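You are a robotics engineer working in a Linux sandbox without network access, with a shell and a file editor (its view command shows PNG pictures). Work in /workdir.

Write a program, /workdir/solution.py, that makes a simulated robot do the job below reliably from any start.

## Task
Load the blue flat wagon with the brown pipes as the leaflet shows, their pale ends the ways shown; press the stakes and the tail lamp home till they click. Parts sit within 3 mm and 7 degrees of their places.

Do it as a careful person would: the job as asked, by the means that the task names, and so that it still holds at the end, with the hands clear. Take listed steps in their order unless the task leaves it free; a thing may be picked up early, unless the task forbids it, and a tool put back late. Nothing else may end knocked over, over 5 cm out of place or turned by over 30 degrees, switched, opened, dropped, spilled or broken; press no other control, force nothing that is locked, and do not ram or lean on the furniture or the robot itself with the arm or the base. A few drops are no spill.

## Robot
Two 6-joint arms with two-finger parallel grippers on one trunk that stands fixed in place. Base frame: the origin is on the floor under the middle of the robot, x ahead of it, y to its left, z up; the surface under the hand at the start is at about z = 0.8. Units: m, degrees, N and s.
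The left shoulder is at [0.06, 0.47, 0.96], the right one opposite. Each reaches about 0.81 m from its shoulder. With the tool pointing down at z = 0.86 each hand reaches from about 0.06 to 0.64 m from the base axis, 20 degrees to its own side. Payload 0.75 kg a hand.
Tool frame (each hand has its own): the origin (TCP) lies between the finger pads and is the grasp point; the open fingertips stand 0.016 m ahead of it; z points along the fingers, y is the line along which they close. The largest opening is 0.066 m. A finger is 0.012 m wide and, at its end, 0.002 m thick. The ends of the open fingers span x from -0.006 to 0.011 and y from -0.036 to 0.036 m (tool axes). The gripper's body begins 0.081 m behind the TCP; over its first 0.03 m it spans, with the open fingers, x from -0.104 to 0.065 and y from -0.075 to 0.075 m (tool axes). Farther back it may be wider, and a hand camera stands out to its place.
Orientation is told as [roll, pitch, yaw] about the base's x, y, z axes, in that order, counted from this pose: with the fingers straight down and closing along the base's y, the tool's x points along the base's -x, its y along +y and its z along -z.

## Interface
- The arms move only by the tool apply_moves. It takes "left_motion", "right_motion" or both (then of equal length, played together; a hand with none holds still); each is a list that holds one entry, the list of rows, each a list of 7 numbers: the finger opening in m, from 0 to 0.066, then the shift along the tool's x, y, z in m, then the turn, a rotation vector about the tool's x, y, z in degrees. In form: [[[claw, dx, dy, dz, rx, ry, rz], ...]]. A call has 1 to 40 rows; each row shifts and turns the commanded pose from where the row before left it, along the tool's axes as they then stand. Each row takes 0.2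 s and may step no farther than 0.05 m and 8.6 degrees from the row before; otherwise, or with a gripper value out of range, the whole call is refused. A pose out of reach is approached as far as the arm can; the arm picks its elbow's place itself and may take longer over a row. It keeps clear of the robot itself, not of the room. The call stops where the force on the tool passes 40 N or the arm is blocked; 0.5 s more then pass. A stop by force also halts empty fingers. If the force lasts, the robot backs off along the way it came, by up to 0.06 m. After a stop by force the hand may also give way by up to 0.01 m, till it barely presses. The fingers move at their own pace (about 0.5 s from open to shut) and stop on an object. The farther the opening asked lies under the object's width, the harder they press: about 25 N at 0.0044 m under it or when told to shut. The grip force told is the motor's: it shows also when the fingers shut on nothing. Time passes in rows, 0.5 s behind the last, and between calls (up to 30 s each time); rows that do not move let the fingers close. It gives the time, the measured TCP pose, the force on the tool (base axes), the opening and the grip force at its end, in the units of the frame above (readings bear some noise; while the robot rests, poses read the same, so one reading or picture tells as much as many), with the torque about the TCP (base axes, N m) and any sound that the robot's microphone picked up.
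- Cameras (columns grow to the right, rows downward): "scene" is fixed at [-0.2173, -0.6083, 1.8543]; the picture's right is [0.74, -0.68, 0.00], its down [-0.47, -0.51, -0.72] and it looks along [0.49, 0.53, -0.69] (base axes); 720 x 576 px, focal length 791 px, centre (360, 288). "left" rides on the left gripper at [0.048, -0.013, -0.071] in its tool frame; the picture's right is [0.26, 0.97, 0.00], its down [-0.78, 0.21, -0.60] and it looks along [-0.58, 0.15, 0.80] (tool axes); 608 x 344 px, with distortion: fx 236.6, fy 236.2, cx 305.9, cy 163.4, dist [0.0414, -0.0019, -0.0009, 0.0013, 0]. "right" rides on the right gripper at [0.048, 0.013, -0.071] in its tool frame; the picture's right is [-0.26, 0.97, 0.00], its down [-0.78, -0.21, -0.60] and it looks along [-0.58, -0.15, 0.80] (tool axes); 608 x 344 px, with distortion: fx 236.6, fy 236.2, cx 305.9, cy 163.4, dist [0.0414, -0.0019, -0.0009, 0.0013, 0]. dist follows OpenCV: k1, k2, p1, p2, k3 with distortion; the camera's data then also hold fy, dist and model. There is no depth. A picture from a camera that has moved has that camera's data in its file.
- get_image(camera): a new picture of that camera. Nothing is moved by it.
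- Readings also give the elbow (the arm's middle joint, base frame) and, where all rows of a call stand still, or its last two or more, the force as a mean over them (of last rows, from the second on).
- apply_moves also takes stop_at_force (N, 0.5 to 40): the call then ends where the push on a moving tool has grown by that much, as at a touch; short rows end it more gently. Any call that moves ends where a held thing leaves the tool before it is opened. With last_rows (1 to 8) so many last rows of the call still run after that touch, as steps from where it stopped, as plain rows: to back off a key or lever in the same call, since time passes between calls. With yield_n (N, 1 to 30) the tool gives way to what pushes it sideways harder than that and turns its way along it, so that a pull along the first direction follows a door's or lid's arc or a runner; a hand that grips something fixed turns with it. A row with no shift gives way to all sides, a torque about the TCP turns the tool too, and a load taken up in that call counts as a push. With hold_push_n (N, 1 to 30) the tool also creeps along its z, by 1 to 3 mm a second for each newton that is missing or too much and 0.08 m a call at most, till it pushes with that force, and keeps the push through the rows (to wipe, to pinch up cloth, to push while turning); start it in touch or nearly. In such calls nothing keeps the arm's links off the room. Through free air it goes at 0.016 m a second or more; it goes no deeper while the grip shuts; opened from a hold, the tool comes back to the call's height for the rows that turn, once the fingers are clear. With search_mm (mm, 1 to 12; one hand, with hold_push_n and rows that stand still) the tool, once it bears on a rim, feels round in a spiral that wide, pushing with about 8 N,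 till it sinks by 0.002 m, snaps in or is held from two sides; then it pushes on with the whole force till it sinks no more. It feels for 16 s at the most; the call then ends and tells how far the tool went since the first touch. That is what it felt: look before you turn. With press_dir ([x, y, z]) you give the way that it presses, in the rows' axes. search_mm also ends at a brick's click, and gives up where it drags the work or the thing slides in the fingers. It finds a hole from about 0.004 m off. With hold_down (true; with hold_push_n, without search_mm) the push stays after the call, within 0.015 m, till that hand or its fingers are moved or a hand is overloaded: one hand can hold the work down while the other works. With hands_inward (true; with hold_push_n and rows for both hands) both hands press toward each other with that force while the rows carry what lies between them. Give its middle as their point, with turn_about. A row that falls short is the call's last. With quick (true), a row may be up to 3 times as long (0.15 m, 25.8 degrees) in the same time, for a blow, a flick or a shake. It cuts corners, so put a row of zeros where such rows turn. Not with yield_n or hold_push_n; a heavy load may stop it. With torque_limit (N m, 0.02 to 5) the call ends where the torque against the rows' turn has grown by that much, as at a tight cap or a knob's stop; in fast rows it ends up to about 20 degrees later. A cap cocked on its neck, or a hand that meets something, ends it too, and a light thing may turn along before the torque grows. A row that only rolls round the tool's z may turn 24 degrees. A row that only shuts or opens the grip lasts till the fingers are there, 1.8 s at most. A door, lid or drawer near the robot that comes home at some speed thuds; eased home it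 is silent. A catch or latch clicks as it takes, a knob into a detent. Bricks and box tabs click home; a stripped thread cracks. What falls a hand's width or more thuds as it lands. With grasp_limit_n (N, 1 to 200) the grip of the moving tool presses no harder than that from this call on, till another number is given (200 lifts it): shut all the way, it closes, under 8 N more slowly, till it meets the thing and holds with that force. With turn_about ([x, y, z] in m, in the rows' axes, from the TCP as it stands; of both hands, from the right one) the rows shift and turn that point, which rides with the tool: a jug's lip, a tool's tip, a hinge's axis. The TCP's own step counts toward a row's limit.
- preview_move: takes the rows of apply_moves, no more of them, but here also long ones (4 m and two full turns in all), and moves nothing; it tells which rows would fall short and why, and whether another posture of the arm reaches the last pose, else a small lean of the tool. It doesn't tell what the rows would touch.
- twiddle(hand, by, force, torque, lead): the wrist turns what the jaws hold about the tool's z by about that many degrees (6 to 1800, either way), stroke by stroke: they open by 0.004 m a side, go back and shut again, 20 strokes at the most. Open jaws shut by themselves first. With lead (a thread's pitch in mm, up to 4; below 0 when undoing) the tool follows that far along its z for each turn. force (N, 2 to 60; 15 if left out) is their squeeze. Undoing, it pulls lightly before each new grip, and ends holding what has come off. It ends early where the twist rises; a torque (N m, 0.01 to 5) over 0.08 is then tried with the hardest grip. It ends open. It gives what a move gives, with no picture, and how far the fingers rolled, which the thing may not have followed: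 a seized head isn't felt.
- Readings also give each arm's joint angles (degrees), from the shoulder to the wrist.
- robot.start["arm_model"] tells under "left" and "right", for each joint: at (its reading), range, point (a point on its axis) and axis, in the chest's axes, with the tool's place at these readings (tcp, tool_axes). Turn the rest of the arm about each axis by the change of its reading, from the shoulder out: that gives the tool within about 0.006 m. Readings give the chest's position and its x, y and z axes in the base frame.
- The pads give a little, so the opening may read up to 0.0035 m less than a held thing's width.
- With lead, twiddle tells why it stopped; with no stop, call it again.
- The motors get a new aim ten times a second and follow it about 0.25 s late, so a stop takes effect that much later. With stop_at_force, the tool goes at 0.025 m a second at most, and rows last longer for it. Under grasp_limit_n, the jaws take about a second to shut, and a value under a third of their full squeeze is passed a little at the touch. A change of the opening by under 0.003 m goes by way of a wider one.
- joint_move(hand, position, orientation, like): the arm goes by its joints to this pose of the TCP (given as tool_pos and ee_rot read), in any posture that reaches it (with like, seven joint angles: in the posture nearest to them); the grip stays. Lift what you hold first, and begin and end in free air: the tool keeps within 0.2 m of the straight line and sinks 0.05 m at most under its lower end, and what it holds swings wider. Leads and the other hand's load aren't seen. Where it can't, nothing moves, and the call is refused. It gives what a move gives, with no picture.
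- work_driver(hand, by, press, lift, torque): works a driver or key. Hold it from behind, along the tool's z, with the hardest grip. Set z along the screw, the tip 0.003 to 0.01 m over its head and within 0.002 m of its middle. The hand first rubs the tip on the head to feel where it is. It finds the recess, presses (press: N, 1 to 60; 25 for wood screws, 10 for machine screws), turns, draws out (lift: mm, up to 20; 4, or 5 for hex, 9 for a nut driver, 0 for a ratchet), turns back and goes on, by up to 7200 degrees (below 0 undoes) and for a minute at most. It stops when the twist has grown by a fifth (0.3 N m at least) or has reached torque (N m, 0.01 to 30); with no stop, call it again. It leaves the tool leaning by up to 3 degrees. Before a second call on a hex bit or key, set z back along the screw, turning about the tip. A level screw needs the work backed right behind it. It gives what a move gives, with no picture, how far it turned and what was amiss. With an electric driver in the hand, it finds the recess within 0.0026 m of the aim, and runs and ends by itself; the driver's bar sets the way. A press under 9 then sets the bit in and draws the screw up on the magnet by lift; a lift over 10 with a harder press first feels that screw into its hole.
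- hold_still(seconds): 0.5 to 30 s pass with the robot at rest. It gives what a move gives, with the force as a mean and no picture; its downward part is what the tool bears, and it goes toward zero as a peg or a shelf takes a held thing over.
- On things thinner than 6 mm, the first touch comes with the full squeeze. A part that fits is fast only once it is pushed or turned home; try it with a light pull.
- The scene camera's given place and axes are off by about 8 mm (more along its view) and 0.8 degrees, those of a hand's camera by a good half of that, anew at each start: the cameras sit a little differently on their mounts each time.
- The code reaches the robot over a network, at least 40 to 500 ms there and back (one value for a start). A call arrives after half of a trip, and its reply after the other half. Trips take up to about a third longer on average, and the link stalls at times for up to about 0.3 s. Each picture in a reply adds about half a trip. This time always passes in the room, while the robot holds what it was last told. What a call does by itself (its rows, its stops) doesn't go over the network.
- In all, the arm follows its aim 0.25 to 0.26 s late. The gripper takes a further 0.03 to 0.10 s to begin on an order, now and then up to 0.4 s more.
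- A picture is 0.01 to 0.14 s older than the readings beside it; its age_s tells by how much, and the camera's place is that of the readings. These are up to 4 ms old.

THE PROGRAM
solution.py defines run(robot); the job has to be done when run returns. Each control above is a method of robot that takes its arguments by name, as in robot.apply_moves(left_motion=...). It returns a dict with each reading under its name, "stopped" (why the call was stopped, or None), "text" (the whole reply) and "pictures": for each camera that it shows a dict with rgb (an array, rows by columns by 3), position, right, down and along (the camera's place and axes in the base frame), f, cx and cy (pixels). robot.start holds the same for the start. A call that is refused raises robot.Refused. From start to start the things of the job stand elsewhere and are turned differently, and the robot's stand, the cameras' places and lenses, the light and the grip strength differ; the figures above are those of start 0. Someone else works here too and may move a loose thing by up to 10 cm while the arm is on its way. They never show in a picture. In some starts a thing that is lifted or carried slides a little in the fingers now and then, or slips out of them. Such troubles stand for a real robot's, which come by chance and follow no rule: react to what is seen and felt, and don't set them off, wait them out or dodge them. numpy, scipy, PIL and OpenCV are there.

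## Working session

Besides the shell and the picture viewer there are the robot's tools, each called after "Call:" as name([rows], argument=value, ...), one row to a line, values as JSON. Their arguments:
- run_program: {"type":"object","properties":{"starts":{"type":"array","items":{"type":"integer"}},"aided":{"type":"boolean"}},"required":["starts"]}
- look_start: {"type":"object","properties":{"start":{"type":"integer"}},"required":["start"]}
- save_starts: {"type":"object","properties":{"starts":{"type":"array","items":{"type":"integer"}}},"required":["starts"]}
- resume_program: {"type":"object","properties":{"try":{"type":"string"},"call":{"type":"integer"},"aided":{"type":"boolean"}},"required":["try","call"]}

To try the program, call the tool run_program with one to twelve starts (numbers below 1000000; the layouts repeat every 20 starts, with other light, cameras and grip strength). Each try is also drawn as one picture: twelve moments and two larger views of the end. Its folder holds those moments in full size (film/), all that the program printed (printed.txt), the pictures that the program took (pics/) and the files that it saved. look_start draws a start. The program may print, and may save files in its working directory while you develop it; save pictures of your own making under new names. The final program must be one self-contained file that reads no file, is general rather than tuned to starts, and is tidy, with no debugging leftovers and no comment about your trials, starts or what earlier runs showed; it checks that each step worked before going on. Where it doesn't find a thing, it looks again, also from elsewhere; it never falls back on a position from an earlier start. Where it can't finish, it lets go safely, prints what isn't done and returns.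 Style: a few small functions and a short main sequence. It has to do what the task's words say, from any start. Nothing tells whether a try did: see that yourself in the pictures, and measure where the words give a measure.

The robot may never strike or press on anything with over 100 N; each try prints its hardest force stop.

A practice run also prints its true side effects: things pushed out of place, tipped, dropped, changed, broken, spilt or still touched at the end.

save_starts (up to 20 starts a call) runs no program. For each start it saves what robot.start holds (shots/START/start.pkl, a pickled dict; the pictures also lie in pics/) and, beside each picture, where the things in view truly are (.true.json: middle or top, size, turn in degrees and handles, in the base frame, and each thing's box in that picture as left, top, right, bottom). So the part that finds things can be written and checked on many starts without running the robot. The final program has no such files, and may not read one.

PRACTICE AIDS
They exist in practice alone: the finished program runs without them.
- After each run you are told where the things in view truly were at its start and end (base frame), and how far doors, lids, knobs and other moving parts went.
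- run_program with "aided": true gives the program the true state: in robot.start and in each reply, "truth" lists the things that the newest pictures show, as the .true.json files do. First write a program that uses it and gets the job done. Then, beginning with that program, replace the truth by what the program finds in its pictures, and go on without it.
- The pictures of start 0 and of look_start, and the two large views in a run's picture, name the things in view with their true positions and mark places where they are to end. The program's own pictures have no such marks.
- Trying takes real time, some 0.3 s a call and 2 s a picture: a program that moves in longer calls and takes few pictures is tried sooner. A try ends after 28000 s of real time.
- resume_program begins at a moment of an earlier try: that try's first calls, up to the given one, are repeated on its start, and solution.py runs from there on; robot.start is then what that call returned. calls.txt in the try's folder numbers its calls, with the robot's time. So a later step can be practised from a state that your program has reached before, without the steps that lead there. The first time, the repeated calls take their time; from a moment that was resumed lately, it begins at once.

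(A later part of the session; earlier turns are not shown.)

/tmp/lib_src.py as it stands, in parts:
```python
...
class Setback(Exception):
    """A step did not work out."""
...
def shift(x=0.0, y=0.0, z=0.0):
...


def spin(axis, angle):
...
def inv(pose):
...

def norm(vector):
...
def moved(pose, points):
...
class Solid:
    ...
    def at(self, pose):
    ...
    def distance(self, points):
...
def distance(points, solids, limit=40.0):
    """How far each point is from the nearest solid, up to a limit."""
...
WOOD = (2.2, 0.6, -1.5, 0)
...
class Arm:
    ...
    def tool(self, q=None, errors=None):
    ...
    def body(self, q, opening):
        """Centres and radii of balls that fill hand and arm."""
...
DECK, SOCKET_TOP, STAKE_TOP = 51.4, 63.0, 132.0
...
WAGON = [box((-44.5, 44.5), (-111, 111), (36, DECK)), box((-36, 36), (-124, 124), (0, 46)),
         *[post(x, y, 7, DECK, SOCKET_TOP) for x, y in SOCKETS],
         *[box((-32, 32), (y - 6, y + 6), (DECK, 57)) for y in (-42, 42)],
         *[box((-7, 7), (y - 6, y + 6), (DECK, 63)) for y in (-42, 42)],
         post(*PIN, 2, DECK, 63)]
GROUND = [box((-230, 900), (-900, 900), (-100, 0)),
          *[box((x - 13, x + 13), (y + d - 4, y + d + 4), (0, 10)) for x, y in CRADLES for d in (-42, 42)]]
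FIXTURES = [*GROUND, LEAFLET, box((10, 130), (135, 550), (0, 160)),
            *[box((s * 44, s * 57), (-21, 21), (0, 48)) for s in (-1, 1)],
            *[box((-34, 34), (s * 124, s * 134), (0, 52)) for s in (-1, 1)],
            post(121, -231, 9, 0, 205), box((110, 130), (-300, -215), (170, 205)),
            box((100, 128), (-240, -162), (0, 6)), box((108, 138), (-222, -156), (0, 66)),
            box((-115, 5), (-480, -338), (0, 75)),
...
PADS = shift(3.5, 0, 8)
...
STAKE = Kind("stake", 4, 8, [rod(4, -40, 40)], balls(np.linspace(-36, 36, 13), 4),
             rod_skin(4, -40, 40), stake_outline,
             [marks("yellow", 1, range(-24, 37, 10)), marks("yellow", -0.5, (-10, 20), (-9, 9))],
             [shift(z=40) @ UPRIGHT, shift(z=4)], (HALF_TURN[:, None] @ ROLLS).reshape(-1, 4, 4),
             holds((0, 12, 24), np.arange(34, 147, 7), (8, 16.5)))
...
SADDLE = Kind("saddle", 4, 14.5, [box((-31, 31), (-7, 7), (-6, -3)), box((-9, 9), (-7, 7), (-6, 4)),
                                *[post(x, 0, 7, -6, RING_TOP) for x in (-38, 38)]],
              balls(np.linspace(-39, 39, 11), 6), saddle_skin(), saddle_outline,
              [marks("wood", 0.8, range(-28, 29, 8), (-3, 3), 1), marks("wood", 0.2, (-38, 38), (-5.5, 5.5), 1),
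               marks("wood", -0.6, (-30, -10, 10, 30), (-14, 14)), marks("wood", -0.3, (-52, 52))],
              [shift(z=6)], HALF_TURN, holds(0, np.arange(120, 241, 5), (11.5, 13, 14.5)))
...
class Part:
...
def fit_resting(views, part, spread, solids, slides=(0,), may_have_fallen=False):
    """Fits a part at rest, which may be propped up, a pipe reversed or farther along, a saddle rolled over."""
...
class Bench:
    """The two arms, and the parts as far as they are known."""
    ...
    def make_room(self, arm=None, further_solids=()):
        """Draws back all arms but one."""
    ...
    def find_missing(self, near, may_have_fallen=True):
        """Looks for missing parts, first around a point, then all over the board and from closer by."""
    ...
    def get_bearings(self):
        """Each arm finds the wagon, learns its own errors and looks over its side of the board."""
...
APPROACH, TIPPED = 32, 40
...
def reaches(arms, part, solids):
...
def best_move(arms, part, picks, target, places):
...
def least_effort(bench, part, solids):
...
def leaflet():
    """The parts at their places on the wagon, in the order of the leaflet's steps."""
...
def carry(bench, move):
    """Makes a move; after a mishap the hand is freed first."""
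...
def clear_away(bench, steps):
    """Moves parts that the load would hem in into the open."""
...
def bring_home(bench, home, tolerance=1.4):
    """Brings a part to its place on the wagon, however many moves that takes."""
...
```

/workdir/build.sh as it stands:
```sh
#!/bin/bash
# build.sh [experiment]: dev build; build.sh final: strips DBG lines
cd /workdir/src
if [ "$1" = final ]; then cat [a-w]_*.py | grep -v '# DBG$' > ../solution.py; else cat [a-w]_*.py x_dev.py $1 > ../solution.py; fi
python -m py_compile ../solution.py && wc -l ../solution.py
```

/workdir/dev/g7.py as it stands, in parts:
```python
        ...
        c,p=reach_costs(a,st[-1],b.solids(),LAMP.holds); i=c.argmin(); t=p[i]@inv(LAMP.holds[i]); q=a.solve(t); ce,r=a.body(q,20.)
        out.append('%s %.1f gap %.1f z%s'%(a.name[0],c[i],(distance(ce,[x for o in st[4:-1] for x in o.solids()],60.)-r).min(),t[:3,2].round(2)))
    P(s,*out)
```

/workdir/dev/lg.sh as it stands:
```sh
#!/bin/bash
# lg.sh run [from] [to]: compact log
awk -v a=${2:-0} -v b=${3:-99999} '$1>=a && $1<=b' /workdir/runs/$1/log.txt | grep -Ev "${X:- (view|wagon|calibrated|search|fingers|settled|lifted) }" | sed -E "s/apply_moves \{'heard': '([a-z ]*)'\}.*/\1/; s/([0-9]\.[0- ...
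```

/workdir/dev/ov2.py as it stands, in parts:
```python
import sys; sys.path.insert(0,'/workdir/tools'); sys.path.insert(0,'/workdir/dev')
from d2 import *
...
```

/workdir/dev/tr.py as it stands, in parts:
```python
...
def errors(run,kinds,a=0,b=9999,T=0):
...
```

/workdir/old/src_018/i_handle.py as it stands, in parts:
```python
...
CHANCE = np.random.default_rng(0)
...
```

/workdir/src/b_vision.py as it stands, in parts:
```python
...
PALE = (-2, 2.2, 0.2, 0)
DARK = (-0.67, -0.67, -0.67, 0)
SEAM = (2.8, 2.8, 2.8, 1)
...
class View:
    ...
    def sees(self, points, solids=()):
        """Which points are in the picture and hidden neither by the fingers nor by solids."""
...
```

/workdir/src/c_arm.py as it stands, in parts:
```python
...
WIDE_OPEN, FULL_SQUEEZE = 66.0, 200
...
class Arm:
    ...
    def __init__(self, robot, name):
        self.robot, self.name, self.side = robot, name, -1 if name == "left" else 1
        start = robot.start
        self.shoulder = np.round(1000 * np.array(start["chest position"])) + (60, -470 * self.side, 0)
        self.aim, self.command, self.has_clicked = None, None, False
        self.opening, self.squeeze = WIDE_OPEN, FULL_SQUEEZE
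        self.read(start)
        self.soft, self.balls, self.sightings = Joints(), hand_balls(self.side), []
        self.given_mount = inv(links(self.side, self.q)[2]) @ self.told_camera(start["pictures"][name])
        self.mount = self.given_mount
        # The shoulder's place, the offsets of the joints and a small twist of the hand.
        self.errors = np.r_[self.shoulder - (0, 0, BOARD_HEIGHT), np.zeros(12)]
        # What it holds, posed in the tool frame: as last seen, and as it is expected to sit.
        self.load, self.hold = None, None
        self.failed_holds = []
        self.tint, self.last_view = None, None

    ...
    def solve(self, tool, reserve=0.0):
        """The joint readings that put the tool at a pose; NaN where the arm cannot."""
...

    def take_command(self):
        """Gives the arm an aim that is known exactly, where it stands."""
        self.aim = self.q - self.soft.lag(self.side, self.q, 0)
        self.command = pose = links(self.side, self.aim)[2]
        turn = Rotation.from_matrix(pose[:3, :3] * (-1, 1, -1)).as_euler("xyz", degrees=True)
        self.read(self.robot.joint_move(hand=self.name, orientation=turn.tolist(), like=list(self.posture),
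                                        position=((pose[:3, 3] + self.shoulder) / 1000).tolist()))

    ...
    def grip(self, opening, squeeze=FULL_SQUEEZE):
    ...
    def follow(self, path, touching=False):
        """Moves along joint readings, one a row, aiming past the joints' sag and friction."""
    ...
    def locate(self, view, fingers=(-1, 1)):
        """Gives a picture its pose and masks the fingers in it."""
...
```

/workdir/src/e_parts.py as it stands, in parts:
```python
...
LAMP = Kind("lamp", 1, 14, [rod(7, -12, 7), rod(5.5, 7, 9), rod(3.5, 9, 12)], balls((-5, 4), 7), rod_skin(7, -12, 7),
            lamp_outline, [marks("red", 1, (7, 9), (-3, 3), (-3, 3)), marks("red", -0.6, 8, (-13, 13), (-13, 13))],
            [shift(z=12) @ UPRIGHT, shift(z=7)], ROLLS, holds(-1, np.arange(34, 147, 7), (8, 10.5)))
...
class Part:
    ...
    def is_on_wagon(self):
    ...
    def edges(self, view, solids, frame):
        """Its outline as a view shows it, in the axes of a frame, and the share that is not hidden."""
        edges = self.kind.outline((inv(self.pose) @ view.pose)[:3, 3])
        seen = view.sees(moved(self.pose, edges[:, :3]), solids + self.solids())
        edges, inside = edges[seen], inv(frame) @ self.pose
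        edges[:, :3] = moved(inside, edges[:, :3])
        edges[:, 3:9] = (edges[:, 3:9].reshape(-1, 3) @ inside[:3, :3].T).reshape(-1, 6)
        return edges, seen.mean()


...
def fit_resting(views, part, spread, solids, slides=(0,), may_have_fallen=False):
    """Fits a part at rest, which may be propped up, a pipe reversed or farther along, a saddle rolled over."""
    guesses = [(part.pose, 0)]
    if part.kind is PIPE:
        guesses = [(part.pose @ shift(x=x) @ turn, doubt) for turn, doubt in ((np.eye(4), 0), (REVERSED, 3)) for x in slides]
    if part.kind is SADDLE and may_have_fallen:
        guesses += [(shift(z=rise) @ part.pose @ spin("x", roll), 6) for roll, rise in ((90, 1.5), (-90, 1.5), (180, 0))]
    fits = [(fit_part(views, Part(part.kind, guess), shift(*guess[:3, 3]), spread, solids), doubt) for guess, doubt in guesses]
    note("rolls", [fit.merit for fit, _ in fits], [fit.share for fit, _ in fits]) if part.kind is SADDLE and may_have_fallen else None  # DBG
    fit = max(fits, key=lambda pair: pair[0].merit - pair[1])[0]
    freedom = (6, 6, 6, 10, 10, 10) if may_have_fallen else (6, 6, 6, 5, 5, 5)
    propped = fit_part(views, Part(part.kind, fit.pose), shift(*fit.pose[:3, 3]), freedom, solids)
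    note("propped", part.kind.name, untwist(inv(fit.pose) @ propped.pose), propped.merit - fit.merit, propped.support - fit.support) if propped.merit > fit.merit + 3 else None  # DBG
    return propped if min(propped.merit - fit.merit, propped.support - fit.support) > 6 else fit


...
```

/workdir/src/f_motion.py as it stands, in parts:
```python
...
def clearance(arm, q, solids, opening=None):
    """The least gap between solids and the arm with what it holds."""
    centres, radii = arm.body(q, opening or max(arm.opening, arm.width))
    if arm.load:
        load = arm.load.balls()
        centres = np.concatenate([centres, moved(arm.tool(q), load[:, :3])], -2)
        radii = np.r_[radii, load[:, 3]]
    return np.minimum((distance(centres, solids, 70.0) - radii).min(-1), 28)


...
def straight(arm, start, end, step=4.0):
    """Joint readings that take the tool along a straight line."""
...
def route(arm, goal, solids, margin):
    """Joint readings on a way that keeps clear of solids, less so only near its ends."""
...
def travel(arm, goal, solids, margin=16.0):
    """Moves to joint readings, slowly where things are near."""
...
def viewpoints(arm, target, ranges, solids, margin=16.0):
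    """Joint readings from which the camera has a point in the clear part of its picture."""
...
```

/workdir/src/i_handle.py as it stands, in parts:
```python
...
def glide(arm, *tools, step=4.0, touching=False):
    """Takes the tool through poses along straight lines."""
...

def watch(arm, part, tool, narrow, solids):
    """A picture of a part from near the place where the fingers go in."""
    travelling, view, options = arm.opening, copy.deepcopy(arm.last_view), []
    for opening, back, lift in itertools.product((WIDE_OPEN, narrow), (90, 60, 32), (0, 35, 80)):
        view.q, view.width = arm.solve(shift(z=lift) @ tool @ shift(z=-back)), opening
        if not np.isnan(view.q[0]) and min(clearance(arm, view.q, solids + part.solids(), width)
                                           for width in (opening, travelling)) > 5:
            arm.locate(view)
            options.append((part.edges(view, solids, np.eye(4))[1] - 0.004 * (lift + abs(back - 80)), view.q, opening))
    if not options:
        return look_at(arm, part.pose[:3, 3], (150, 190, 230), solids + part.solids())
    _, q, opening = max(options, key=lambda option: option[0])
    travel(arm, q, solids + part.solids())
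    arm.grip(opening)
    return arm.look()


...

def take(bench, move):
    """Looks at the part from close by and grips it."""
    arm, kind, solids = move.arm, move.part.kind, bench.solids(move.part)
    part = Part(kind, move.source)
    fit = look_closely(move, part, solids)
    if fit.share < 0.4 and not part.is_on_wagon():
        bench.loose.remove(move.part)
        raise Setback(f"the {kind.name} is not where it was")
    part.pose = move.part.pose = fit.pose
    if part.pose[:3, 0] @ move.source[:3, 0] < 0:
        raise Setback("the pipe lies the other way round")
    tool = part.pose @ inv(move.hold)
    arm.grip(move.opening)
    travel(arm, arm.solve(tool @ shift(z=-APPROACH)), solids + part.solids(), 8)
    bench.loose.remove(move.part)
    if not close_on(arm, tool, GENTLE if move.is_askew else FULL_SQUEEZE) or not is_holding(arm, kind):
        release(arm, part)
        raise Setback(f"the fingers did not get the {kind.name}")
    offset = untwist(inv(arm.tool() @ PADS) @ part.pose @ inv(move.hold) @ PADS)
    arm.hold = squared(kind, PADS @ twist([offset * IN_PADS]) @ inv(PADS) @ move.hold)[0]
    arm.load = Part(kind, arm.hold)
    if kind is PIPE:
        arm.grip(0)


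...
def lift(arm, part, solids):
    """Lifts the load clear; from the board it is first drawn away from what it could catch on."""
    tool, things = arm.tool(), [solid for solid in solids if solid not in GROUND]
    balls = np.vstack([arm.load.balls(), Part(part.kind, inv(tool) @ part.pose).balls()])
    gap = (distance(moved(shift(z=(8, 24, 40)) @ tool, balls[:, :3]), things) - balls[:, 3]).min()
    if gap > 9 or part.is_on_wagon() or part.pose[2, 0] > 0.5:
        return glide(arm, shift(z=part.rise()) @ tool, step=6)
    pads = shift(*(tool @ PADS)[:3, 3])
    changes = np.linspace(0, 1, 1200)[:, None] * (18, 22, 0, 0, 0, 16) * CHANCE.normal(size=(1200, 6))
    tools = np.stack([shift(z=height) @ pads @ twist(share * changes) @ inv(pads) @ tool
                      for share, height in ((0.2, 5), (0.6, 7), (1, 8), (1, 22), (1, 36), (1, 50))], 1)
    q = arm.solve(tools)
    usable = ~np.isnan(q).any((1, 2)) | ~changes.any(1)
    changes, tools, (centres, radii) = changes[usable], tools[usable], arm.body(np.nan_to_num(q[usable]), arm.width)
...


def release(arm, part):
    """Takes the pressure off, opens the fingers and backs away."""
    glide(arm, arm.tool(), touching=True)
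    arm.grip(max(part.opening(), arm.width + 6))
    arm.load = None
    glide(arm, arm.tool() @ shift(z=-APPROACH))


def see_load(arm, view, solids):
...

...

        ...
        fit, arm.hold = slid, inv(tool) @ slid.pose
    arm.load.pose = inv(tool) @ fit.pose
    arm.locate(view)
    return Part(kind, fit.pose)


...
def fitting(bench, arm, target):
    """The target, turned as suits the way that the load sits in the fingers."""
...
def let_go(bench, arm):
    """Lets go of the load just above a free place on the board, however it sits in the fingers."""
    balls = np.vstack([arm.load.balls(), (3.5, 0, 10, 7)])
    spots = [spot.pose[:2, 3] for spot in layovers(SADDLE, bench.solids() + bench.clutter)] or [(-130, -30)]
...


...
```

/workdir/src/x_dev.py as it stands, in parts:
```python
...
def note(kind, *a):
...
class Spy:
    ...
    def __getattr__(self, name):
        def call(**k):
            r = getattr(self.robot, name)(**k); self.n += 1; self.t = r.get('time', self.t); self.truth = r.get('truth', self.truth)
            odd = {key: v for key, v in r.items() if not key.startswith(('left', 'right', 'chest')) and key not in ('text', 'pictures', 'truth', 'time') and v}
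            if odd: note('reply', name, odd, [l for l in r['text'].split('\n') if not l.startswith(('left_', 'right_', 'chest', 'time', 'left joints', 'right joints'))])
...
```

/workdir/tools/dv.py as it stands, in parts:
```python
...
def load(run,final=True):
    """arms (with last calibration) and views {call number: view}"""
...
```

```bash
cd /workdir; cat > dev/r3.py <<'EOF'
# r3.py run from to: tool poses after each move between two pictures
import sys; sys.path.insert(0,'/workdir/tools'); sys.path.insert(0,'/workdir/dev')
from d2 import *
A,V,N=load(sys.argv[1].replace('s','_start')); on=False
for r in N:
    if r[0]=='view':
        on=int(sys.argv[2])<=r[2]['n']<int(sys.argv[3])
        if on: print('view',r[2]['n'])
    if on and r[0]=='follow':
        arm=A[r[1]]; T=arm.tool(r[4]); G=arm.tool(r[2]); c,rad=arm.body(r[4],20); d=distance(c,FIXTURES+WAGON)-rad
        print(r[1][0],(T@PADS)[:3,3].round(1),'off',((T-G)@PADS)[:3,3].round(1),'z',T[:3,2].round(2),'q',r[4].round(),'F',r[6],'gap %.1f'%d.min(),c[d.argmin()].round(),rad[d.argmin()].round())
    elif on and r[0] in('gripped','blocked','SETBACK','astray'): print(str(r)[:150])
EOF
python dev/r3.py 031s128 492 507; python dev/ov2.py 2 3 100 031s128:495 031s128:518
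```

```text
view 492
l [-162.6  321.8  103.4] off [ 0.2 -1.3  0.3] z [-0. -0. -1.] q [-10.   1. 115.   5.  66.   6.] F [ 5.2  0.8 -0.7] gap -2.0 [-424.  281.  446.] 42.0
view 495
l [-167.9  319.6   47.7] off [ 0.4 -1.   1. ] z [ 0.18  0.1  -0.98] q [ -7.   0. 130.  -4.  41.  15.] F [ 2.6  1.1 -0.4] gap -2.0 [-428.  276.  448.] 42.0
l [-163.   322.9   17. ] off [-0.2 -0.8  0.1] z [ 0.18  0.1  -0.98] q [ -7.   6. 131.  -5.  35.  16.] F [ 1.1 -0.9  0.6] gap -2.0 [-401.  280.  440.] 42.0
l [-163.1  324.    15.6] off [-0.5  0.1  0.3] z [ 0.18  0.1  -0.98] q [ -7.   6. 131.  -5.  35.  16.] F [-3.1 -1.   0.8] gap -2.0 [-399.  280.  440.] 42.0
l [-160.8  325.8   17.8] off [ 0.1 -0.  -0. ] z [ 0.19  0.1  -0.98] q [ -8.   6. 131.  -5.  34.  16.] F [1.4 0.1 0.8] gap -2.0 [-401.  280.  440.] 42.0
l [-168.3  322.1   47.8] off [-1.3 -0.3 -1.1] z [ 0.19  0.1  -0.98] q [ -7.   0. 131.  -3.  40.  15.] F [-0.9  0.5 -2.7] gap -2.0 [-430.  277.  448.] 42.0
('SETBACK', 'the left arm was stopped (stopped in row 1 (left hand): the force on the tool passed its limit at 40 N (the readings are from after the s
l [-130.2  337.9  144.5] off [-1.3 -0.2  0.1] z [-0.28 -0.03 -0.96] q [-11.  15.  89.   4.  94. -12.] F [-5.1 -1.8 -1.3] gap -2.0 [-355.  294.  420.] 42.0
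view 506
l [-129.4  202.3  144.3] off [-0.7 -0.7 -0.1] z [-0.28  0.03 -0.96] q [  9.  15.  89.   6.  94. -14.] F [1.1 0.6 2.2] gap -2.0 [-355.  245.  420.] 42.0
```

View /tmp/a.png

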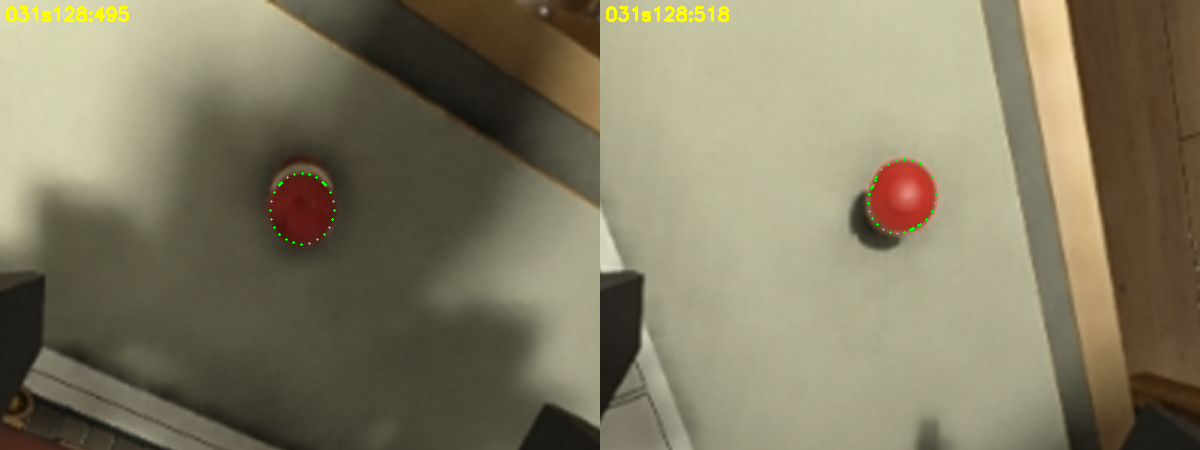

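```bash
cd /workdir; X=" (view|wagon|calibrated|search|fingers|settled|lifted|local|inhand|lower|pinch|rolls|way) " W=135 dev/lg.sh 031_start120 268 760 | grep -E "saddle|SETB" | grep -v found | head -40; python dev/ov2.py 3 3 90 031s120:86 031s120:88 031s120:94 031s120:213 031s120:61 031s120:149
```

```text
275 inspect left saddle [-2.23 -.47 .26] [-1.84 -1.11 .39] .61 1
418 plan saddle left 4.34 True [-2.75 0 5.89] [-158.23 5.53 6.26] [0 -42 84.1] [-0 1 -0]
421 before saddle [.17 .74 .15] .63 .95
444 inspect left saddle [-.18 -.29 -.5] [-0 .08 -.16] .36 .83
444 plan saddle left 3.05 True [-1.68 0 6.28] [-142.93 -54.78 7.15] [0 42 84.1] [-0 1 -0]
447 before saddle [-1.44 -.16 -.06] .65 .93
464 inspect left saddle [.03 -.32 -.09] [-0 .14 -0] .43 .82
529 plan saddle left 4.4 True [-3.25 0 5.63] [-96.23 -111.88 6.46] [0 -42 110.7] [-0 1 -0]
532 before saddle [-1.28 .25 -.01] .66 .92
552 inspect left saddle [1.2 .38 -1.54] [-0 -.22 -.48] .35 .85
555 inspect right saddle [2.65 .42 -.08] [-0 -.07 .13] .36 .72
555 plan saddle left 3.78 True [-1.13 0 6.4] [-102.27 44.93 5.72] [0 42 110.7] [-0 1 -0]
559 propped saddle [-2.32 -.4 4.54 .02 3.84 .36] 3.76 4.96
559 before saddle [-.5 .5 -.93] .66 .9
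576 propped saddle [.77 .13 -4.62 -4.46 3.15 .13] 4.82 1.82
576 inspect left saddle [.27 .08 -.81] [-0 .19 -.12] .33 .89
579 propped saddle [3.27 2.74 -10.21 -2.33 -.15 -.47] 4.4 -2.8
579 inspect right saddle [4.45 1.57 -.45] [-.01 -.06 -1.02] .32 .66
594 propped saddle [-10.05 -.69 -2.19 5.16 -4.66 11.04] 10.1 4.7
594 propped saddle [.41 6.45 -1.86 .03 3.03 -10.42] 23.05 -4.25
611 propped saddle [.84 -4.07 -1.08 3.11 -1.2 9.35] 17.61 4.11
611 propped saddle [-8.2 21.96 11.62 23.86 -9.1 11.69] 44.83 12.43
616 propped saddle [-8.2 21.96 11.62 23.86 -9.1 11.69] 44.83 12.43
616 propped saddle [.04 2.28 .27 5.89 .07 .12] 11.36 -1.54
616 propped saddle [-8.2 21.96 11.62 23.86 -9.1 11.69] 44.83 12.43
616 propped saddle [.04 2.28 .27 5.89 .07 .12] 11.36 -1.54
619 propped saddle [-8.2 21.96 11.62 23.86 -9.1 11.69] 44.83 12.43
619 propped saddle [.04 2.28 .27 5.89 .07 .12] 11.36 -1.54
```

View /tmp/a.png

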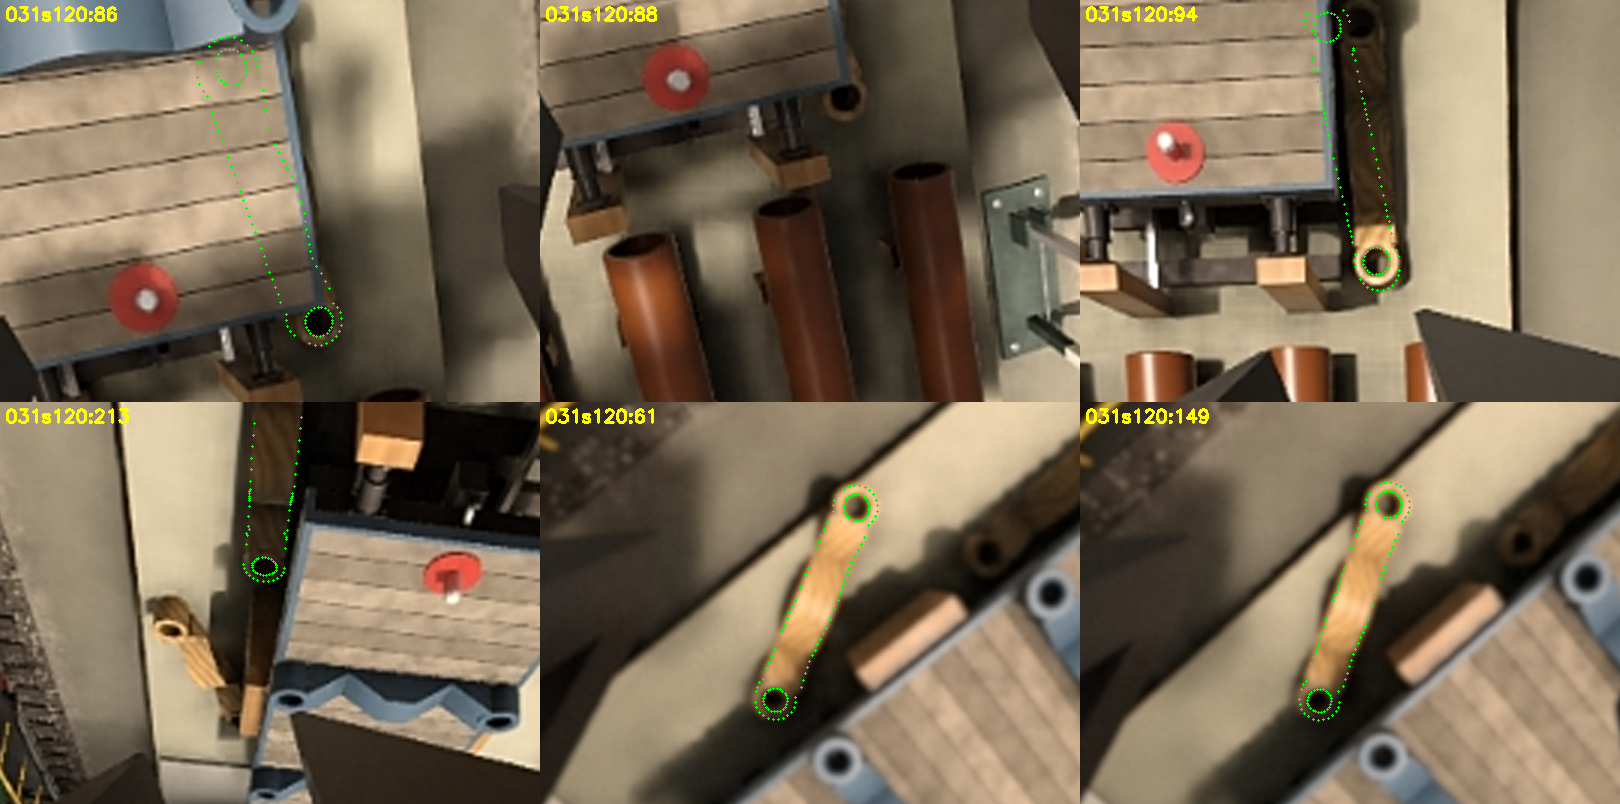

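```bash
cd /workdir; cat > dev/r4.py <<'EOF'
# saddle inspections on the wagon with other edge colours
import sys; sys.path.insert(0,'/workdir/tools'); sys.path.insert(0,'/workdir/dev')
import dv
from d2 import *
steps=leaflet(); R={}; looks=[WOOD,(1.2,1.2,-0.9,0),(0.3,1.2,0,0),(0,1.8,-0.6,0),(-0.6,2.2,-0.6,0)]
for d in sorted(glob.glob('/workdir/runs/031_*')+glob.glob('/workdir/runs/028_*')):
    A,V,N=load(d.split('/')[-1])
    for r,o in zip(N,N[1:]):
        if r[0]=='inspect' and r[2]=='saddle' and o[3][2,3]>70:
            v=V[o[1]]; v.pose=v.pose0; W=o[4]; P=inv(W)@o[3]; k=min((6,7,10,11),key=lambda k:norm((steps[k].pose-P)[:3,3]))
            solids=[s.at(W) for s in WAGON+[s for p in steps[:k] for s in p.solids()]]
            for look in looks:
                dv.WOOD=look
                f=fit_resting([v],Part(SADDLE,W@steps[k].pose),(2,2.5,1,1,1,2),solids); e=(inv(W)@f.pose-steps[k].pose)[:3,3]
                # the same test where no saddle is
                g=fit_resting([v],Part(SADDLE,W@shift(y=-np.sign(steps[k].pose[1,3])*25)@steps[k].pose),(2,2.5,1,1,1,2),solids)
                R.setdefault(look,[]).append([*abs(e),f.share,g.share])
for look,r in R.items():
    r=np.array(r); print(look,len(r),'err max',r[:,:3].max(0),'med',np.median(r[:,:3],0),'share',np.percentile(r[:,3],[0,10,50]),'absent',np.percentile(r[:,4],[50,90,100]))
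EOF
python dev/r4.py
```

```text
(2.2, 0.6, -1.5, 0) 58 err max [4.45 1.57 1.87] med [0.73 0.31 0.58] share [0.32 0.37 0.46] absent [0.12 0.2  0.24]
(1.2, 1.2, -0.9, 0) 58 err max [1.22 1.14 1.56] med [0.57 0.31 0.82] share [0.45 0.5  0.59] absent [0.12 0.21 0.32]
(0.3, 1.2, 0, 0) 58 err max [1.28 1.11 1.17] med [0.49 0.32 0.66] share [0.5  0.55 0.62] absent [0.11 0.2  0.25]
(0, 1.8, -0.6, 0) 58 err max [1.27 1.13 1.57] med [0.5  0.32 0.84] share [0.46 0.51 0.57] absent [0.08 0.17 0.25]
(-0.6, 2.2, -0.6, 0) 58 err max [1.33 1.13 1.53] med [0.51 0.32 0.8 ] share [0.44 0.47 0.54] absent [0.07 0.15 0.24]
```

```bash
cd /workdir; cat > /tmp/e.py <<'EOF'
import sys; sys.path.insert(0,'/workdir/tools'); from ed import *
sub('b_vision.py','DARK = (','LIGHT = (0.3, 1.2, 0, 0)\nDARK = (')
sub('e_parts.py','''        seen = view.sees(moved(self.pose, edges[:, :3]), solids + self.solids())
''','''        if self.kind is SADDLE and self.is_on_wagon() and self.pose[2, 3] < STAKE_TOP:
            edges[:, 9:] = np.sign(edges[:, 9:10]) * LIGHT
        seen = view.sees(moved(self.pose, edges[:, :3]), solids + self.solids())
''')
sub('e_parts.py','''    freedom = (6, 6, 6, 10''','''    if part.kind is LAMP and part.pose[2, 0] > 0.95:
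        return fit
    freedom = (6, 6, 6, 10''')
cut('i_handle.py','def watch(','def take(','''def clearest_view(arm, part, options, solids):
    """The picture that shows most of a part; an option is a posture, an opening and a cost."""
    view = copy.deepcopy(arm.last_view)

    def worth(option):
        view.q, view.width, cost = option
        arm.locate(view)
        return part.edges(view, solids, np.eye(4))[1] - cost

    if not options:
        raise Setback(f"the {part.kind.name} cannot be looked at")
    q, opening, _ = max(options, key=worth)
    travel(arm, q, solids + part.solids())
    arm.grip(opening)
    return arm.look()


def near_views(arm, move, solids):
    """Ways to look at a part from near the place where the fingers go in."""
    options = []
    for opening, back, rise in itertools.product((WIDE_OPEN, move.opening), (90, 60, 32), (0, 35, 80)):
        q = arm.solve(shift(z=rise) @ move.source @ inv(move.hold) @ shift(z=-back))
        if not np.isnan(q[0]) and min(clearance(arm, q, solids, width) for width in (opening, arm.opening)) > 5:
            options.append((q, opening, 0.004 * (rise + abs(back - 80))))
    return options


def far_views(arm, part, solids):
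    q, tilt = viewpoints(arm, part.pose[:3, 3], (150, 190, 230), solids)
    return [(q[k], arm.opening, tilt[k] / 200 + norm(q[k] - arm.q) / 600) for k in CHANCE.permutation(len(q))[:120]]


def look_closely(move, part, solids):
    """Fits a part that is about to be taken; where much of it is hidden, from two sides."""
    arm, spread, everything = move.arm, (2.5, 2.5, 0.7, 0.7, 0.7, 2.5), solids + part.solids()
    views = [clearest_view(arm, part, near_views(arm, move, everything) or far_views(arm, part, everything), solids)]
    fit = fit_resting(views, part, spread, solids)
    if fit.seen < 0.6 and part.kind is SADDLE:
        note("first", (fit.pose - part.pose)[:3, 3], fit.share, fit.seen)  # DBG
        with contextlib.suppress(Setback):
            views.append(clearest_view(arm, part, far_views(arm, part, everything), solids))
            fit = fit_resting(views, part, spread, solids)
    note("before", part.kind.name, (fit.pose - part.pose)[:3, 3], fit.share, fit.seen)  # DBG
    note("overlay", views[-1].number, part.kind.name, fit.pose, None)  # DBG
    return fit


''')
sub('c_arm.py','''        # What it holds, posed in the tool frame: as last seen, and as it is expected to sit.
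        self.load, self.hold = None, None
''','''        # What it holds, posed in the tool frame: as last seen, as it is expected to sit, and as
        # it would sit if the pads had not turned it.
        self.load, self.hold, self.unturned = None, None, None
''')
sub('c_arm.py','''    def take_command(self):''','''    def load_balls(self):
        return np.vstack([part.balls() for part in (self.load, self.unturned) if part])

    def take_command(self):''')
sub('f_motion.py','load = arm.load.balls()','load = arm.load_balls()')
sub('i_handle.py','''    arm.load = Part(kind, arm.hold)
''','''    arm.load, arm.unturned = Part(kind, arm.hold), Part(kind, inv(arm.tool()) @ part.pose)
''')
sub('i_handle.py','''    tool, things = arm.tool(), [solid for solid in solids if solid not in GROUND]
    balls = np.vstack([arm.load.balls(), Part(part.kind, inv(tool) @ part.pose).balls()])
''','''    tool, balls, things = arm.tool(), arm.load_balls(), [solid for solid in solids if solid not in GROUND]
''')
sub('i_handle.py','''    arm.load.pose = inv(tool) @ fit.pose
''','''    arm.load.pose, arm.unturned = inv(tool) @ fit.pose, None
''')
sub('i_handle.py','''    glide(arm, arm.tool(), touching=True)
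    arm.grip(max(part.opening(), arm.width + 6))
    arm.load = None
    glide(arm, arm.tool() @ shift(z=-APPROACH))
''','''    arm.follow(arm.q[None], touching=True)
    arm.grip(max(part.opening(), arm.width + 6))
    arm.load = None
    path = straight(arm, arm.tool(), arm.tool() @ shift(z=-APPROACH))
    arm.follow(np.vstack([arm.q, path[~np.isnan(path[:, 0])]]))
''')
sub('i_handle.py','balls = np.vstack([arm.load.balls(), (3.5, 0, 10, 7)])','balls = np.vstack([arm.load_balls(), (3.5, 0, 10, 7)])')
EOF
python /tmp/e.py
cat > src/y_drop.py <<'EOF'

# drop injection: the fingers open for a moment on the way
DROPS = {"stake": [1], "pipe": [0, 4], "saddle": [0, 3], "lamp": [1]}
COUNT = {}
_put = put
def put(bench, arm, target):
    name = target.kind.name; k = COUNT[name] = COUNT.get(name, -1) + 1
    if k in DROPS[name]:
        rng = np.random.default_rng(int(abs(arm.q).sum() * 1000))
        goal = fitting(bench, arm, target)
        path = np.vstack(route(arm, arm.solve(shift(z=goal.rise()) @ goal.pose @ inv(arm.load.pose)), bench.solids(), 16))
        n = max(int(len(path) * rng.uniform(0.05, 1.0)), 1)
        arm.follow(np.vstack([path[:n:3], path[n - 1]]))
        note("DROP", name, (arm.tool() @ arm.load.pose)[:3, 3])
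        arm.grip(arm.load.kind.width + 12); arm.grip(0)
        raise Setback("dropped on purpose")
    _put(bench, arm, target)
EOF
./build.sh y_drop.py
```

```text
1941 ../solution.py
```

```bash
cd /workdir; rm src/y_drop.py; ./build.sh; for d in runs/0{18,19,26,27,28,31}_*; do [ -f $d/log.txt ] && awk -v d=${d#runs/} '$3=="plan"{p=$4" "$5" "$7} $3=="gripped"{g=$1; w=$4} /left the tool/ && $3=="reply"{print d, $1, p, "gripped@"g, w} /slipped out/{print d,$1,p,"slipped out","gripped@"g,w}' $d/log.txt; done
```

```text
1924 ../solution.py
018_start52 96 stake left True gripped@65 6.80
019_start61 69 saddle left False gripped@67 14.20
019_start66 169 saddle left False gripped@168 13.30
019_start68 72 saddle left False gripped@67 13.70
019_start69 68 saddle right False gripped@66 14.00
026_start80 86 saddle left False gripped@84 15.00
026_start80 396 pipe right True gripped@394 21.20
026_start80 422 pipe right False gripped@420 21.20
026_start90 327 pipe right True gripped@325 21.10
031_start120 194 saddle left False gripped@193 15.90
031_start124 227 pipe right True gripped@225 20.90
031_start125 265 pipe right True gripped@263 21.10
```

```bash
cd /workdir; for a in 026_start80:396 026_start80:422 026_start90:327 031_start124:227 031_start125:265; do r=${a%:*}; n=${a#*:}; awk -v n=$n '$1<=n && ($3=="plan"||$3=="gripped"||$3=="before"){l[$3]=$0} $1==n && $3=="reply"{print l["plan"]; print l["before"]; print l["gripped"]; print substr($0,1,90)}' runs/$r/log.txt | cut -c1-150; done; cat runs/0{26,28,31}_*/log.txt | awk '$3=="plan" && $4=="pipe"{gsub(/\[/,"",$8); printf "%s %d\n",$5,($8<-60?-66:$8<-50?-58:$8>40?50:0)}' | sort | uniq -c
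```

```text
385 923 plan pipe right 6.63 True [-67.37 0.00 -3.76] [-68.50 -225.53 16.32] [19.00 0.00 94.20] [0.00 1.00 0.00]
389 937 before pipe [1.00 -0.02 -0.08] 0.70 0.30
394 946 gripped 21.20 [-0.50 0.01 -1.18] [-2.10 -2.10 1.80]
396 950 reply apply_moves {'stopped': 'stopped in row 13 (right hand): the held thing left
410 981 plan pipe right 7.98 False [0.00 0.00 0.00] [25.76 -225.21 16.89] [-162.00 -224.00 16.00] [-0.00 1.00 -0.00]
415 997 before pipe [-0.64 0.40 -0.05] 0.74 0.70
420 1005 gripped 21.20 [0.53 -0.72 0.39] [-0.60 -1.40 3.60]
422 1011 reply apply_moves {'stopped': 'stopped in row 19 (right hand): the held thing lef
314 752 plan pipe right 4.42 True [-66.00 0.00 -0.00] [-68.62 -224.95 16.47] [19.00 0.00 94.20] [0.00 1.00 0.00]
317 766 before pipe [0.43 0.19 0.04] 0.73 0.36
325 776 gripped 21.10 [1.02 -0.10 0.40] [-0.60 -2.10 -0.10]
327 779 reply apply_moves {'stopped': 'stopped in row 1 (right hand): the held thing left 
217 479 plan pipe right 6.54 True [-67.37 0.00 -3.76] [-67.79 -225.48 17.33] [19.00 0.00 94.20] [0.00 1.00 0.00]
220 491 before pipe [-0.08 0.81 -0.04] 0.74 0.34
225 499 gripped 20.90 1 [-0.59 0.18 0.51] [-2.60 -6.30 0.60]
227 503 reply apply_moves {'stopped': 'stopped in row 8 (right hand): the held thing left 
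254 626 plan pipe right 3.46 True [0.00 0.00 -0.00] [-21.60 -225.09 16.75] [-19.00 0.00 94.20] [0.00 1.00 0.00]
258 640 before pipe [0.54 0.17 -0.07] 0.75 0.62
263 649 gripped 21.10 1 [-0.76 -0.27 -0.55] [4.30 3.90 0.50]
265 655 reply apply_moves {'stopped': 'stopped in row 14 (right hand): the held thing left
     25 left -66
    119 left 0
      2 left 50
     16 right -66
     60 right 0
      1 right 50
```

```bash
cd /workdir; cat > src/y_odd.py <<'EOF'

# practice set-up: parts are set down lying or on their sides, then have to be found and loaded
def lay_oddly(bench, kind, rest, rng):
    part = min([p for p in bench.loose if p.kind is kind], key=lambda p: least_effort(bench, p, bench.solids(p)))
    solids = bench.solids(part); picks = reaches(bench.arms, part, solids)
    for _ in range(300):
        pose = shift(rng.uniform(-165, -75), rng.uniform(-120, 130)) @ spin("z", rng.uniform(0, 360)) @ rest
        spot = Part(kind, pose); b = spot.balls()
        if (distance(b[:, :3] * (1, 1, 0) + 8 * Z, [s for s in solids + bench.clutter if s not in GROUND]) - b[:, 3]).min() < 8 or b[:, 0].min() < -175: continue
        move = best_move(bench.arms, part, picks, spot, reaches(bench.arms, spot, solids))
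        if move.cost < 30: break
    else: return print("no set-up for", kind.name)
    try: carry(bench, move)
    except Setback as s: print("set-up", s)
    bench.clutter += spot.solids(); print("set-up", kind.name, pose[:3, 3].round())
    bench.find_missing(pose[:3, 3]); bench.clutter.clear()
def run(robot):
    robot = Spy(robot)
    bench, steps = Bench(robot), leaflet()
    try:
        bench.get_bearings(); rng = np.random.default_rng(int(abs(bench.left.errors[0]) * 100))
        lay_oddly(bench, SADDLE, shift(z=24) @ spin("x", 60), rng)
        lay_oddly(bench, STAKE, shift(z=7), rng)
        lay_oddly(bench, LAMP, shift(z=9), rng)
        note("SETUP done")
        clear_away(bench, steps)
        for home in steps[:8] + steps[-1:]:
            bring_home(bench, home)
    except (Setback, robot.Refused) as problem:
        print(f"Not finished: {problem}.")
    with contextlib.suppress(Setback, robot.Refused):
        bench.make_room()
    print(round(robot.t), robot.n, round(time.process_time()))
EOF
sed -i "s/odd = {key: v for key, v in r.items() if not key.startswith(('left', 'right', 'chest'))/odd = {key: v for key, v in r.items() if not key.startswith(('left', 'right', 'chest', 'stops so'))/" src/x_dev.py; ./build.sh y_odd.py
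```

```text
1957 ../solution.py
```

Call:
run_program(starts=[143,145,151], aided=true)

```text
start 143: the program ran to its end; ended at 711 s after 298 calls; force stops 0; side effects: none; picture: runs/032_start143/film.png
truly, at the start (base frame, m): brown pipe middle [0.28, -0.13, 0.83], turned -90.0 degrees; brown pipe middle [0.327, -0.13, 0.83], turned -90.0 degrees; wooden saddle middle [0.346, 0.174, 0.82], turned 163.0 degrees; wooden saddle middle [0.314, 0.08, 0.82], turned -90.0 degrees; brown pipe middle [0.374, -0.13, 0.83], turned -90.0 degrees; brown pipe middle [0.421, -0.13, 0.83], turned -90.0 degrees; wooden saddle middle [0.314, 0.032, 0.82], turned -90.0 degrees; wooden saddle middle [0.314, -0.016, 0.82], turned -90.0 degrees; brown pipe middle [0.468, -0.13, 0.83], turned -90.0 degrees; brown pipe middle [0.515, -0.13, 0.83], turned -90.0 degrees; yellow stake middle [0.3, 0.325, 0.854], turned -90.0 degrees; yellow stake middle [0.3, 0.279, 0.854], turned -90.0 degrees; yellow stake middle [0.3, 0.233, 0.854], turned -90.0 degrees; yellow stake middle [0.3, 0.187, 0.854], turned -90.0 degrees; red tail lamp middle [0.314, 0.362, 0.826], turned -169.0 degrees; blue flat wagon middle [0.442, 0.096, 0.855], turned -90.0 degrees
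truly, at the end (base frame, m): brown pipe middle [0.461, 0.094, 0.882], turned -90.0 degrees; brown pipe middle [0.423, 0.096, 0.881], turned -90.0 degrees; wooden saddle middle [0.285, 0.596, 0.82], turned -30.0 degrees; wooden saddle middle [0.442, 0.053, 0.899], turned -91.0 degrees; brown pipe middle [0.374, -0.13, 0.83], turned -90.0 degrees; brown pipe middle [0.421, -0.13, 0.83], turned -90.0 degrees; wooden saddle middle [0.314, 0.032, 0.82], turned -90.0 degrees; wooden saddle middle [0.443, 0.136, 0.899], turned -91.0 degrees; brown pipe middle [0.468, -0.13, 0.83], turned -90.0 degrees; brown pipe middle [0.515, -0.13, 0.83], turned -90.0 degrees; yellow stake middle [0.404, 0.137, 0.906], turned -115.0 degrees; yellow stake middle [0.48, 0.052, 0.906], turned -114.0 degrees; yellow stake middle [0.48, 0.136, 0.906], turned -27.0 degrees; yellow stake middle [0.404, 0.053, 0.906], turned -90.0 degrees; red tail lamp middle [0.441, -0.004, 0.879], turned 166.0 degrees; leaflet middle [0.443, 0.446, 0.947], turned -90.0 degrees
truly, parts that move: signal arm turns from 0 (shut) to 45 (open) degrees: -0 at the start, -0 to -0 on the way, -0 at the end; blue flat wagon second wheelset turns from 0 (shut) to 360 (open) degrees: 1.6 at the start, 1.6 to 1.7 on the way, 1.7 at the end
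no set-up for saddle
set-up the fingers did not get the stake
set-up stake [-132.   52.    7.]
no set-up for lamp
710 298 76

start 145: the program ran to its end; ended at 638 s after 277 calls; force stops 0; side effects: none; picture: runs/032_start145/film.png
truly, at the start (base frame, m): brown pipe middle [0.28, -0.13, 0.83], turned -90.0 degrees; brown pipe middle [0.327, -0.13, 0.83], turned -90.0 degrees; wooden saddle middle [0.307, 0.46, 0.82], turned -10.0 degrees; wooden saddle middle [0.314, 0.08, 0.82], turned -90.0 degrees; brown pipe middle [0.374, -0.13, 0.83], turned -90.0 degrees; brown pipe middle [0.421, -0.13, 0.83], turned -90.0 degrees; wooden saddle middle [0.314, 0.032, 0.82], turned -90.0 degrees; wooden saddle middle [0.314, -0.016, 0.82], turned -90.0 degrees; brown pipe middle [0.468, -0.13, 0.83], turned -90.0 degrees; brown pipe middle [0.515, -0.13, 0.83], turned -90.0 degrees; yellow stake middle [0.3, 0.325, 0.854], turned -90.0 degrees; yellow stake middle [0.3, 0.279, 0.854], turned -90.0 degrees; yellow stake middle [0.3, 0.233, 0.854], turned -90.0 degrees; yellow stake middle [0.3, 0.187, 0.854], turned -90.0 degrees; red tail lamp middle [0.36, 0.204, 0.826], turned 172.0 degrees; blue flat wagon middle [0.442, 0.096, 0.855], turned -90.0 degrees
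truly, at the end (base frame, m): brown pipe middle [0.461, 0.093, 0.882], turned -90.0 degrees; brown pipe middle [0.424, 0.093, 0.882], turned -90.0 degrees; wooden saddle middle [0.307, 0.46, 0.82], turned -10.0 degrees; wooden saddle middle [0.442, 0.053, 0.899], turned -90.0 degrees; brown pipe middle [0.374, -0.13, 0.83], turned -90.0 degrees; brown pipe middle [0.421, -0.13, 0.83], turned -90.0 degrees; wooden saddle middle [0.314, 0.032, 0.82], turned -90.0 degrees; wooden saddle middle [0.442, 0.136, 0.899], turned -90.0 degrees; brown pipe middle [0.468, -0.13, 0.83], turned -90.0 degrees; brown pipe middle [0.515, -0.13, 0.83], turned -90.0 degrees; yellow stake middle [0.404, 0.053, 0.906], turned -102.0 degrees; yellow stake middle [0.48, 0.052, 0.906], turned -102.0 degrees; yellow stake middle [0.48, 0.136, 0.906], turned -102.0 degrees; yellow stake middle [0.404, 0.137, 0.906], turned -110.0 degrees; red tail lamp middle [0.319, 0.2, 0.821], turned -48.0 degrees; leaflet middle [0.443, 0.446, 0.947], turned -90.0 degrees
truly, parts that move: blue flat wagon first wheelset turns from 0 (shut) to 360 (open) degrees: -0 at the start, -0.7 to 2.3 on the way, 2.3 at the end; blue flat wagon second wheelset turns from 0 (shut) to 360 (open) degrees: 0 at the start, 0 to 2.9 on the way, 2.5 at the end; signal arm turns from 0 (shut) to 45 (open) degrees: -0 at the start, -0 to -0 on the way, -0 at the end
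no set-up for saddle
set-up stake [-135.   62.    7.]
set-up lamp [-123.  104.    9.]
Not finished: no lamp can be brought to its place.
638 277 88

start 151: the program ran to its end; ended at 481 s after 196 calls; force stops 0; side effects: none; picture: runs/032_start151/film.png
truly, at the start (base frame, m): brown pipe middle [0.43, -0.13, 0.83], turned -90.0 degrees; brown pipe middle [0.477, -0.13, 0.83], turned -90.0 degrees; wooden saddle middle [0.433, 0.137, 0.82], turned 100.0 degrees; wooden saddle middle [0.464, 0.08, 0.82], turned -90.0 degrees; brown pipe middle [0.524, -0.13, 0.83], turned -90.0 degrees; brown pipe middle [0.571, -0.13, 0.83], turned -90.0 degrees; wooden saddle middle [0.464, 0.032, 0.82], turned -90.0 degrees; wooden saddle middle [0.464, -0.016, 0.82], turned -90.0 degrees; brown pipe middle [0.618, -0.13, 0.83], turned -90.0 degrees; brown pipe middle [0.665, -0.13, 0.83], turned -90.0 degrees; yellow stake middle [0.45, 0.325, 0.854], turned -90.0 degrees; yellow stake middle [0.45, 0.279, 0.854], turned -90.0 degrees; yellow stake middle [0.45, 0.233, 0.854], turned -90.0 degrees; yellow stake middle [0.45, 0.187, 0.854], turned -90.0 degrees; red tail lamp middle [0.475, 0.466, 0.826], turned 26.0 degrees; pipe loading board middle [0.547, 0.22, 0.831], turned -90.0 degrees
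truly, at the end (base frame, m): brown pipe middle [0.43, -0.13, 0.83], turned -90.0 degrees; brown pipe middle [0.477, -0.13, 0.83], turned -90.0 degrees; wooden saddle middle [0.433, 0.137, 0.82], turned 100.0 degrees; wooden saddle middle [0.464, 0.08, 0.82], turned -90.0 degrees; brown pipe middle [0.524, -0.13, 0.83], turned -90.0 degrees; brown pipe middle [0.571, -0.13, 0.83], turned -90.0 degrees; wooden saddle middle [0.464, 0.032, 0.82], turned -90.0 degrees; wooden saddle middle [0.464, -0.016, 0.82], turned -90.0 degrees; brown pipe middle [0.618, -0.13, 0.83], turned -90.0 degrees; brown pipe middle [0.665, -0.13, 0.83], turned -90.0 degrees; yellow stake middle [0.507, 0.171, 0.818], turned -8.0 degrees; yellow stake middle [0.63, 0.052, 0.906], turned -42.0 degrees; yellow stake middle [0.554, 0.053, 0.906], turned -100.0 degrees; yellow stake middle [0.631, 0.136, 0.906], turned -30.0 degrees; red tail lamp middle [0.489, 0.117, 0.821], turned -79.0 degrees; leaflet middle [0.593, 0.446, 0.947], turned -90.0 degrees
truly, parts that move: signal arm turns from 0 (shut) to 45 (open) degrees: -0 at the start, -0 to -0 on the way, -0 at the end; blue flat wagon second wheelset turns from 0 (shut) to 360 (open) degrees: 0 at the start, 0 to 0 on the way, 0 at the end
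no set-up for saddle
set-up stake [-82.  76.   7.]
set-up lamp [-117.  110.    9.]
Not finished: no stake can be brought to its place.
481 196 71
```

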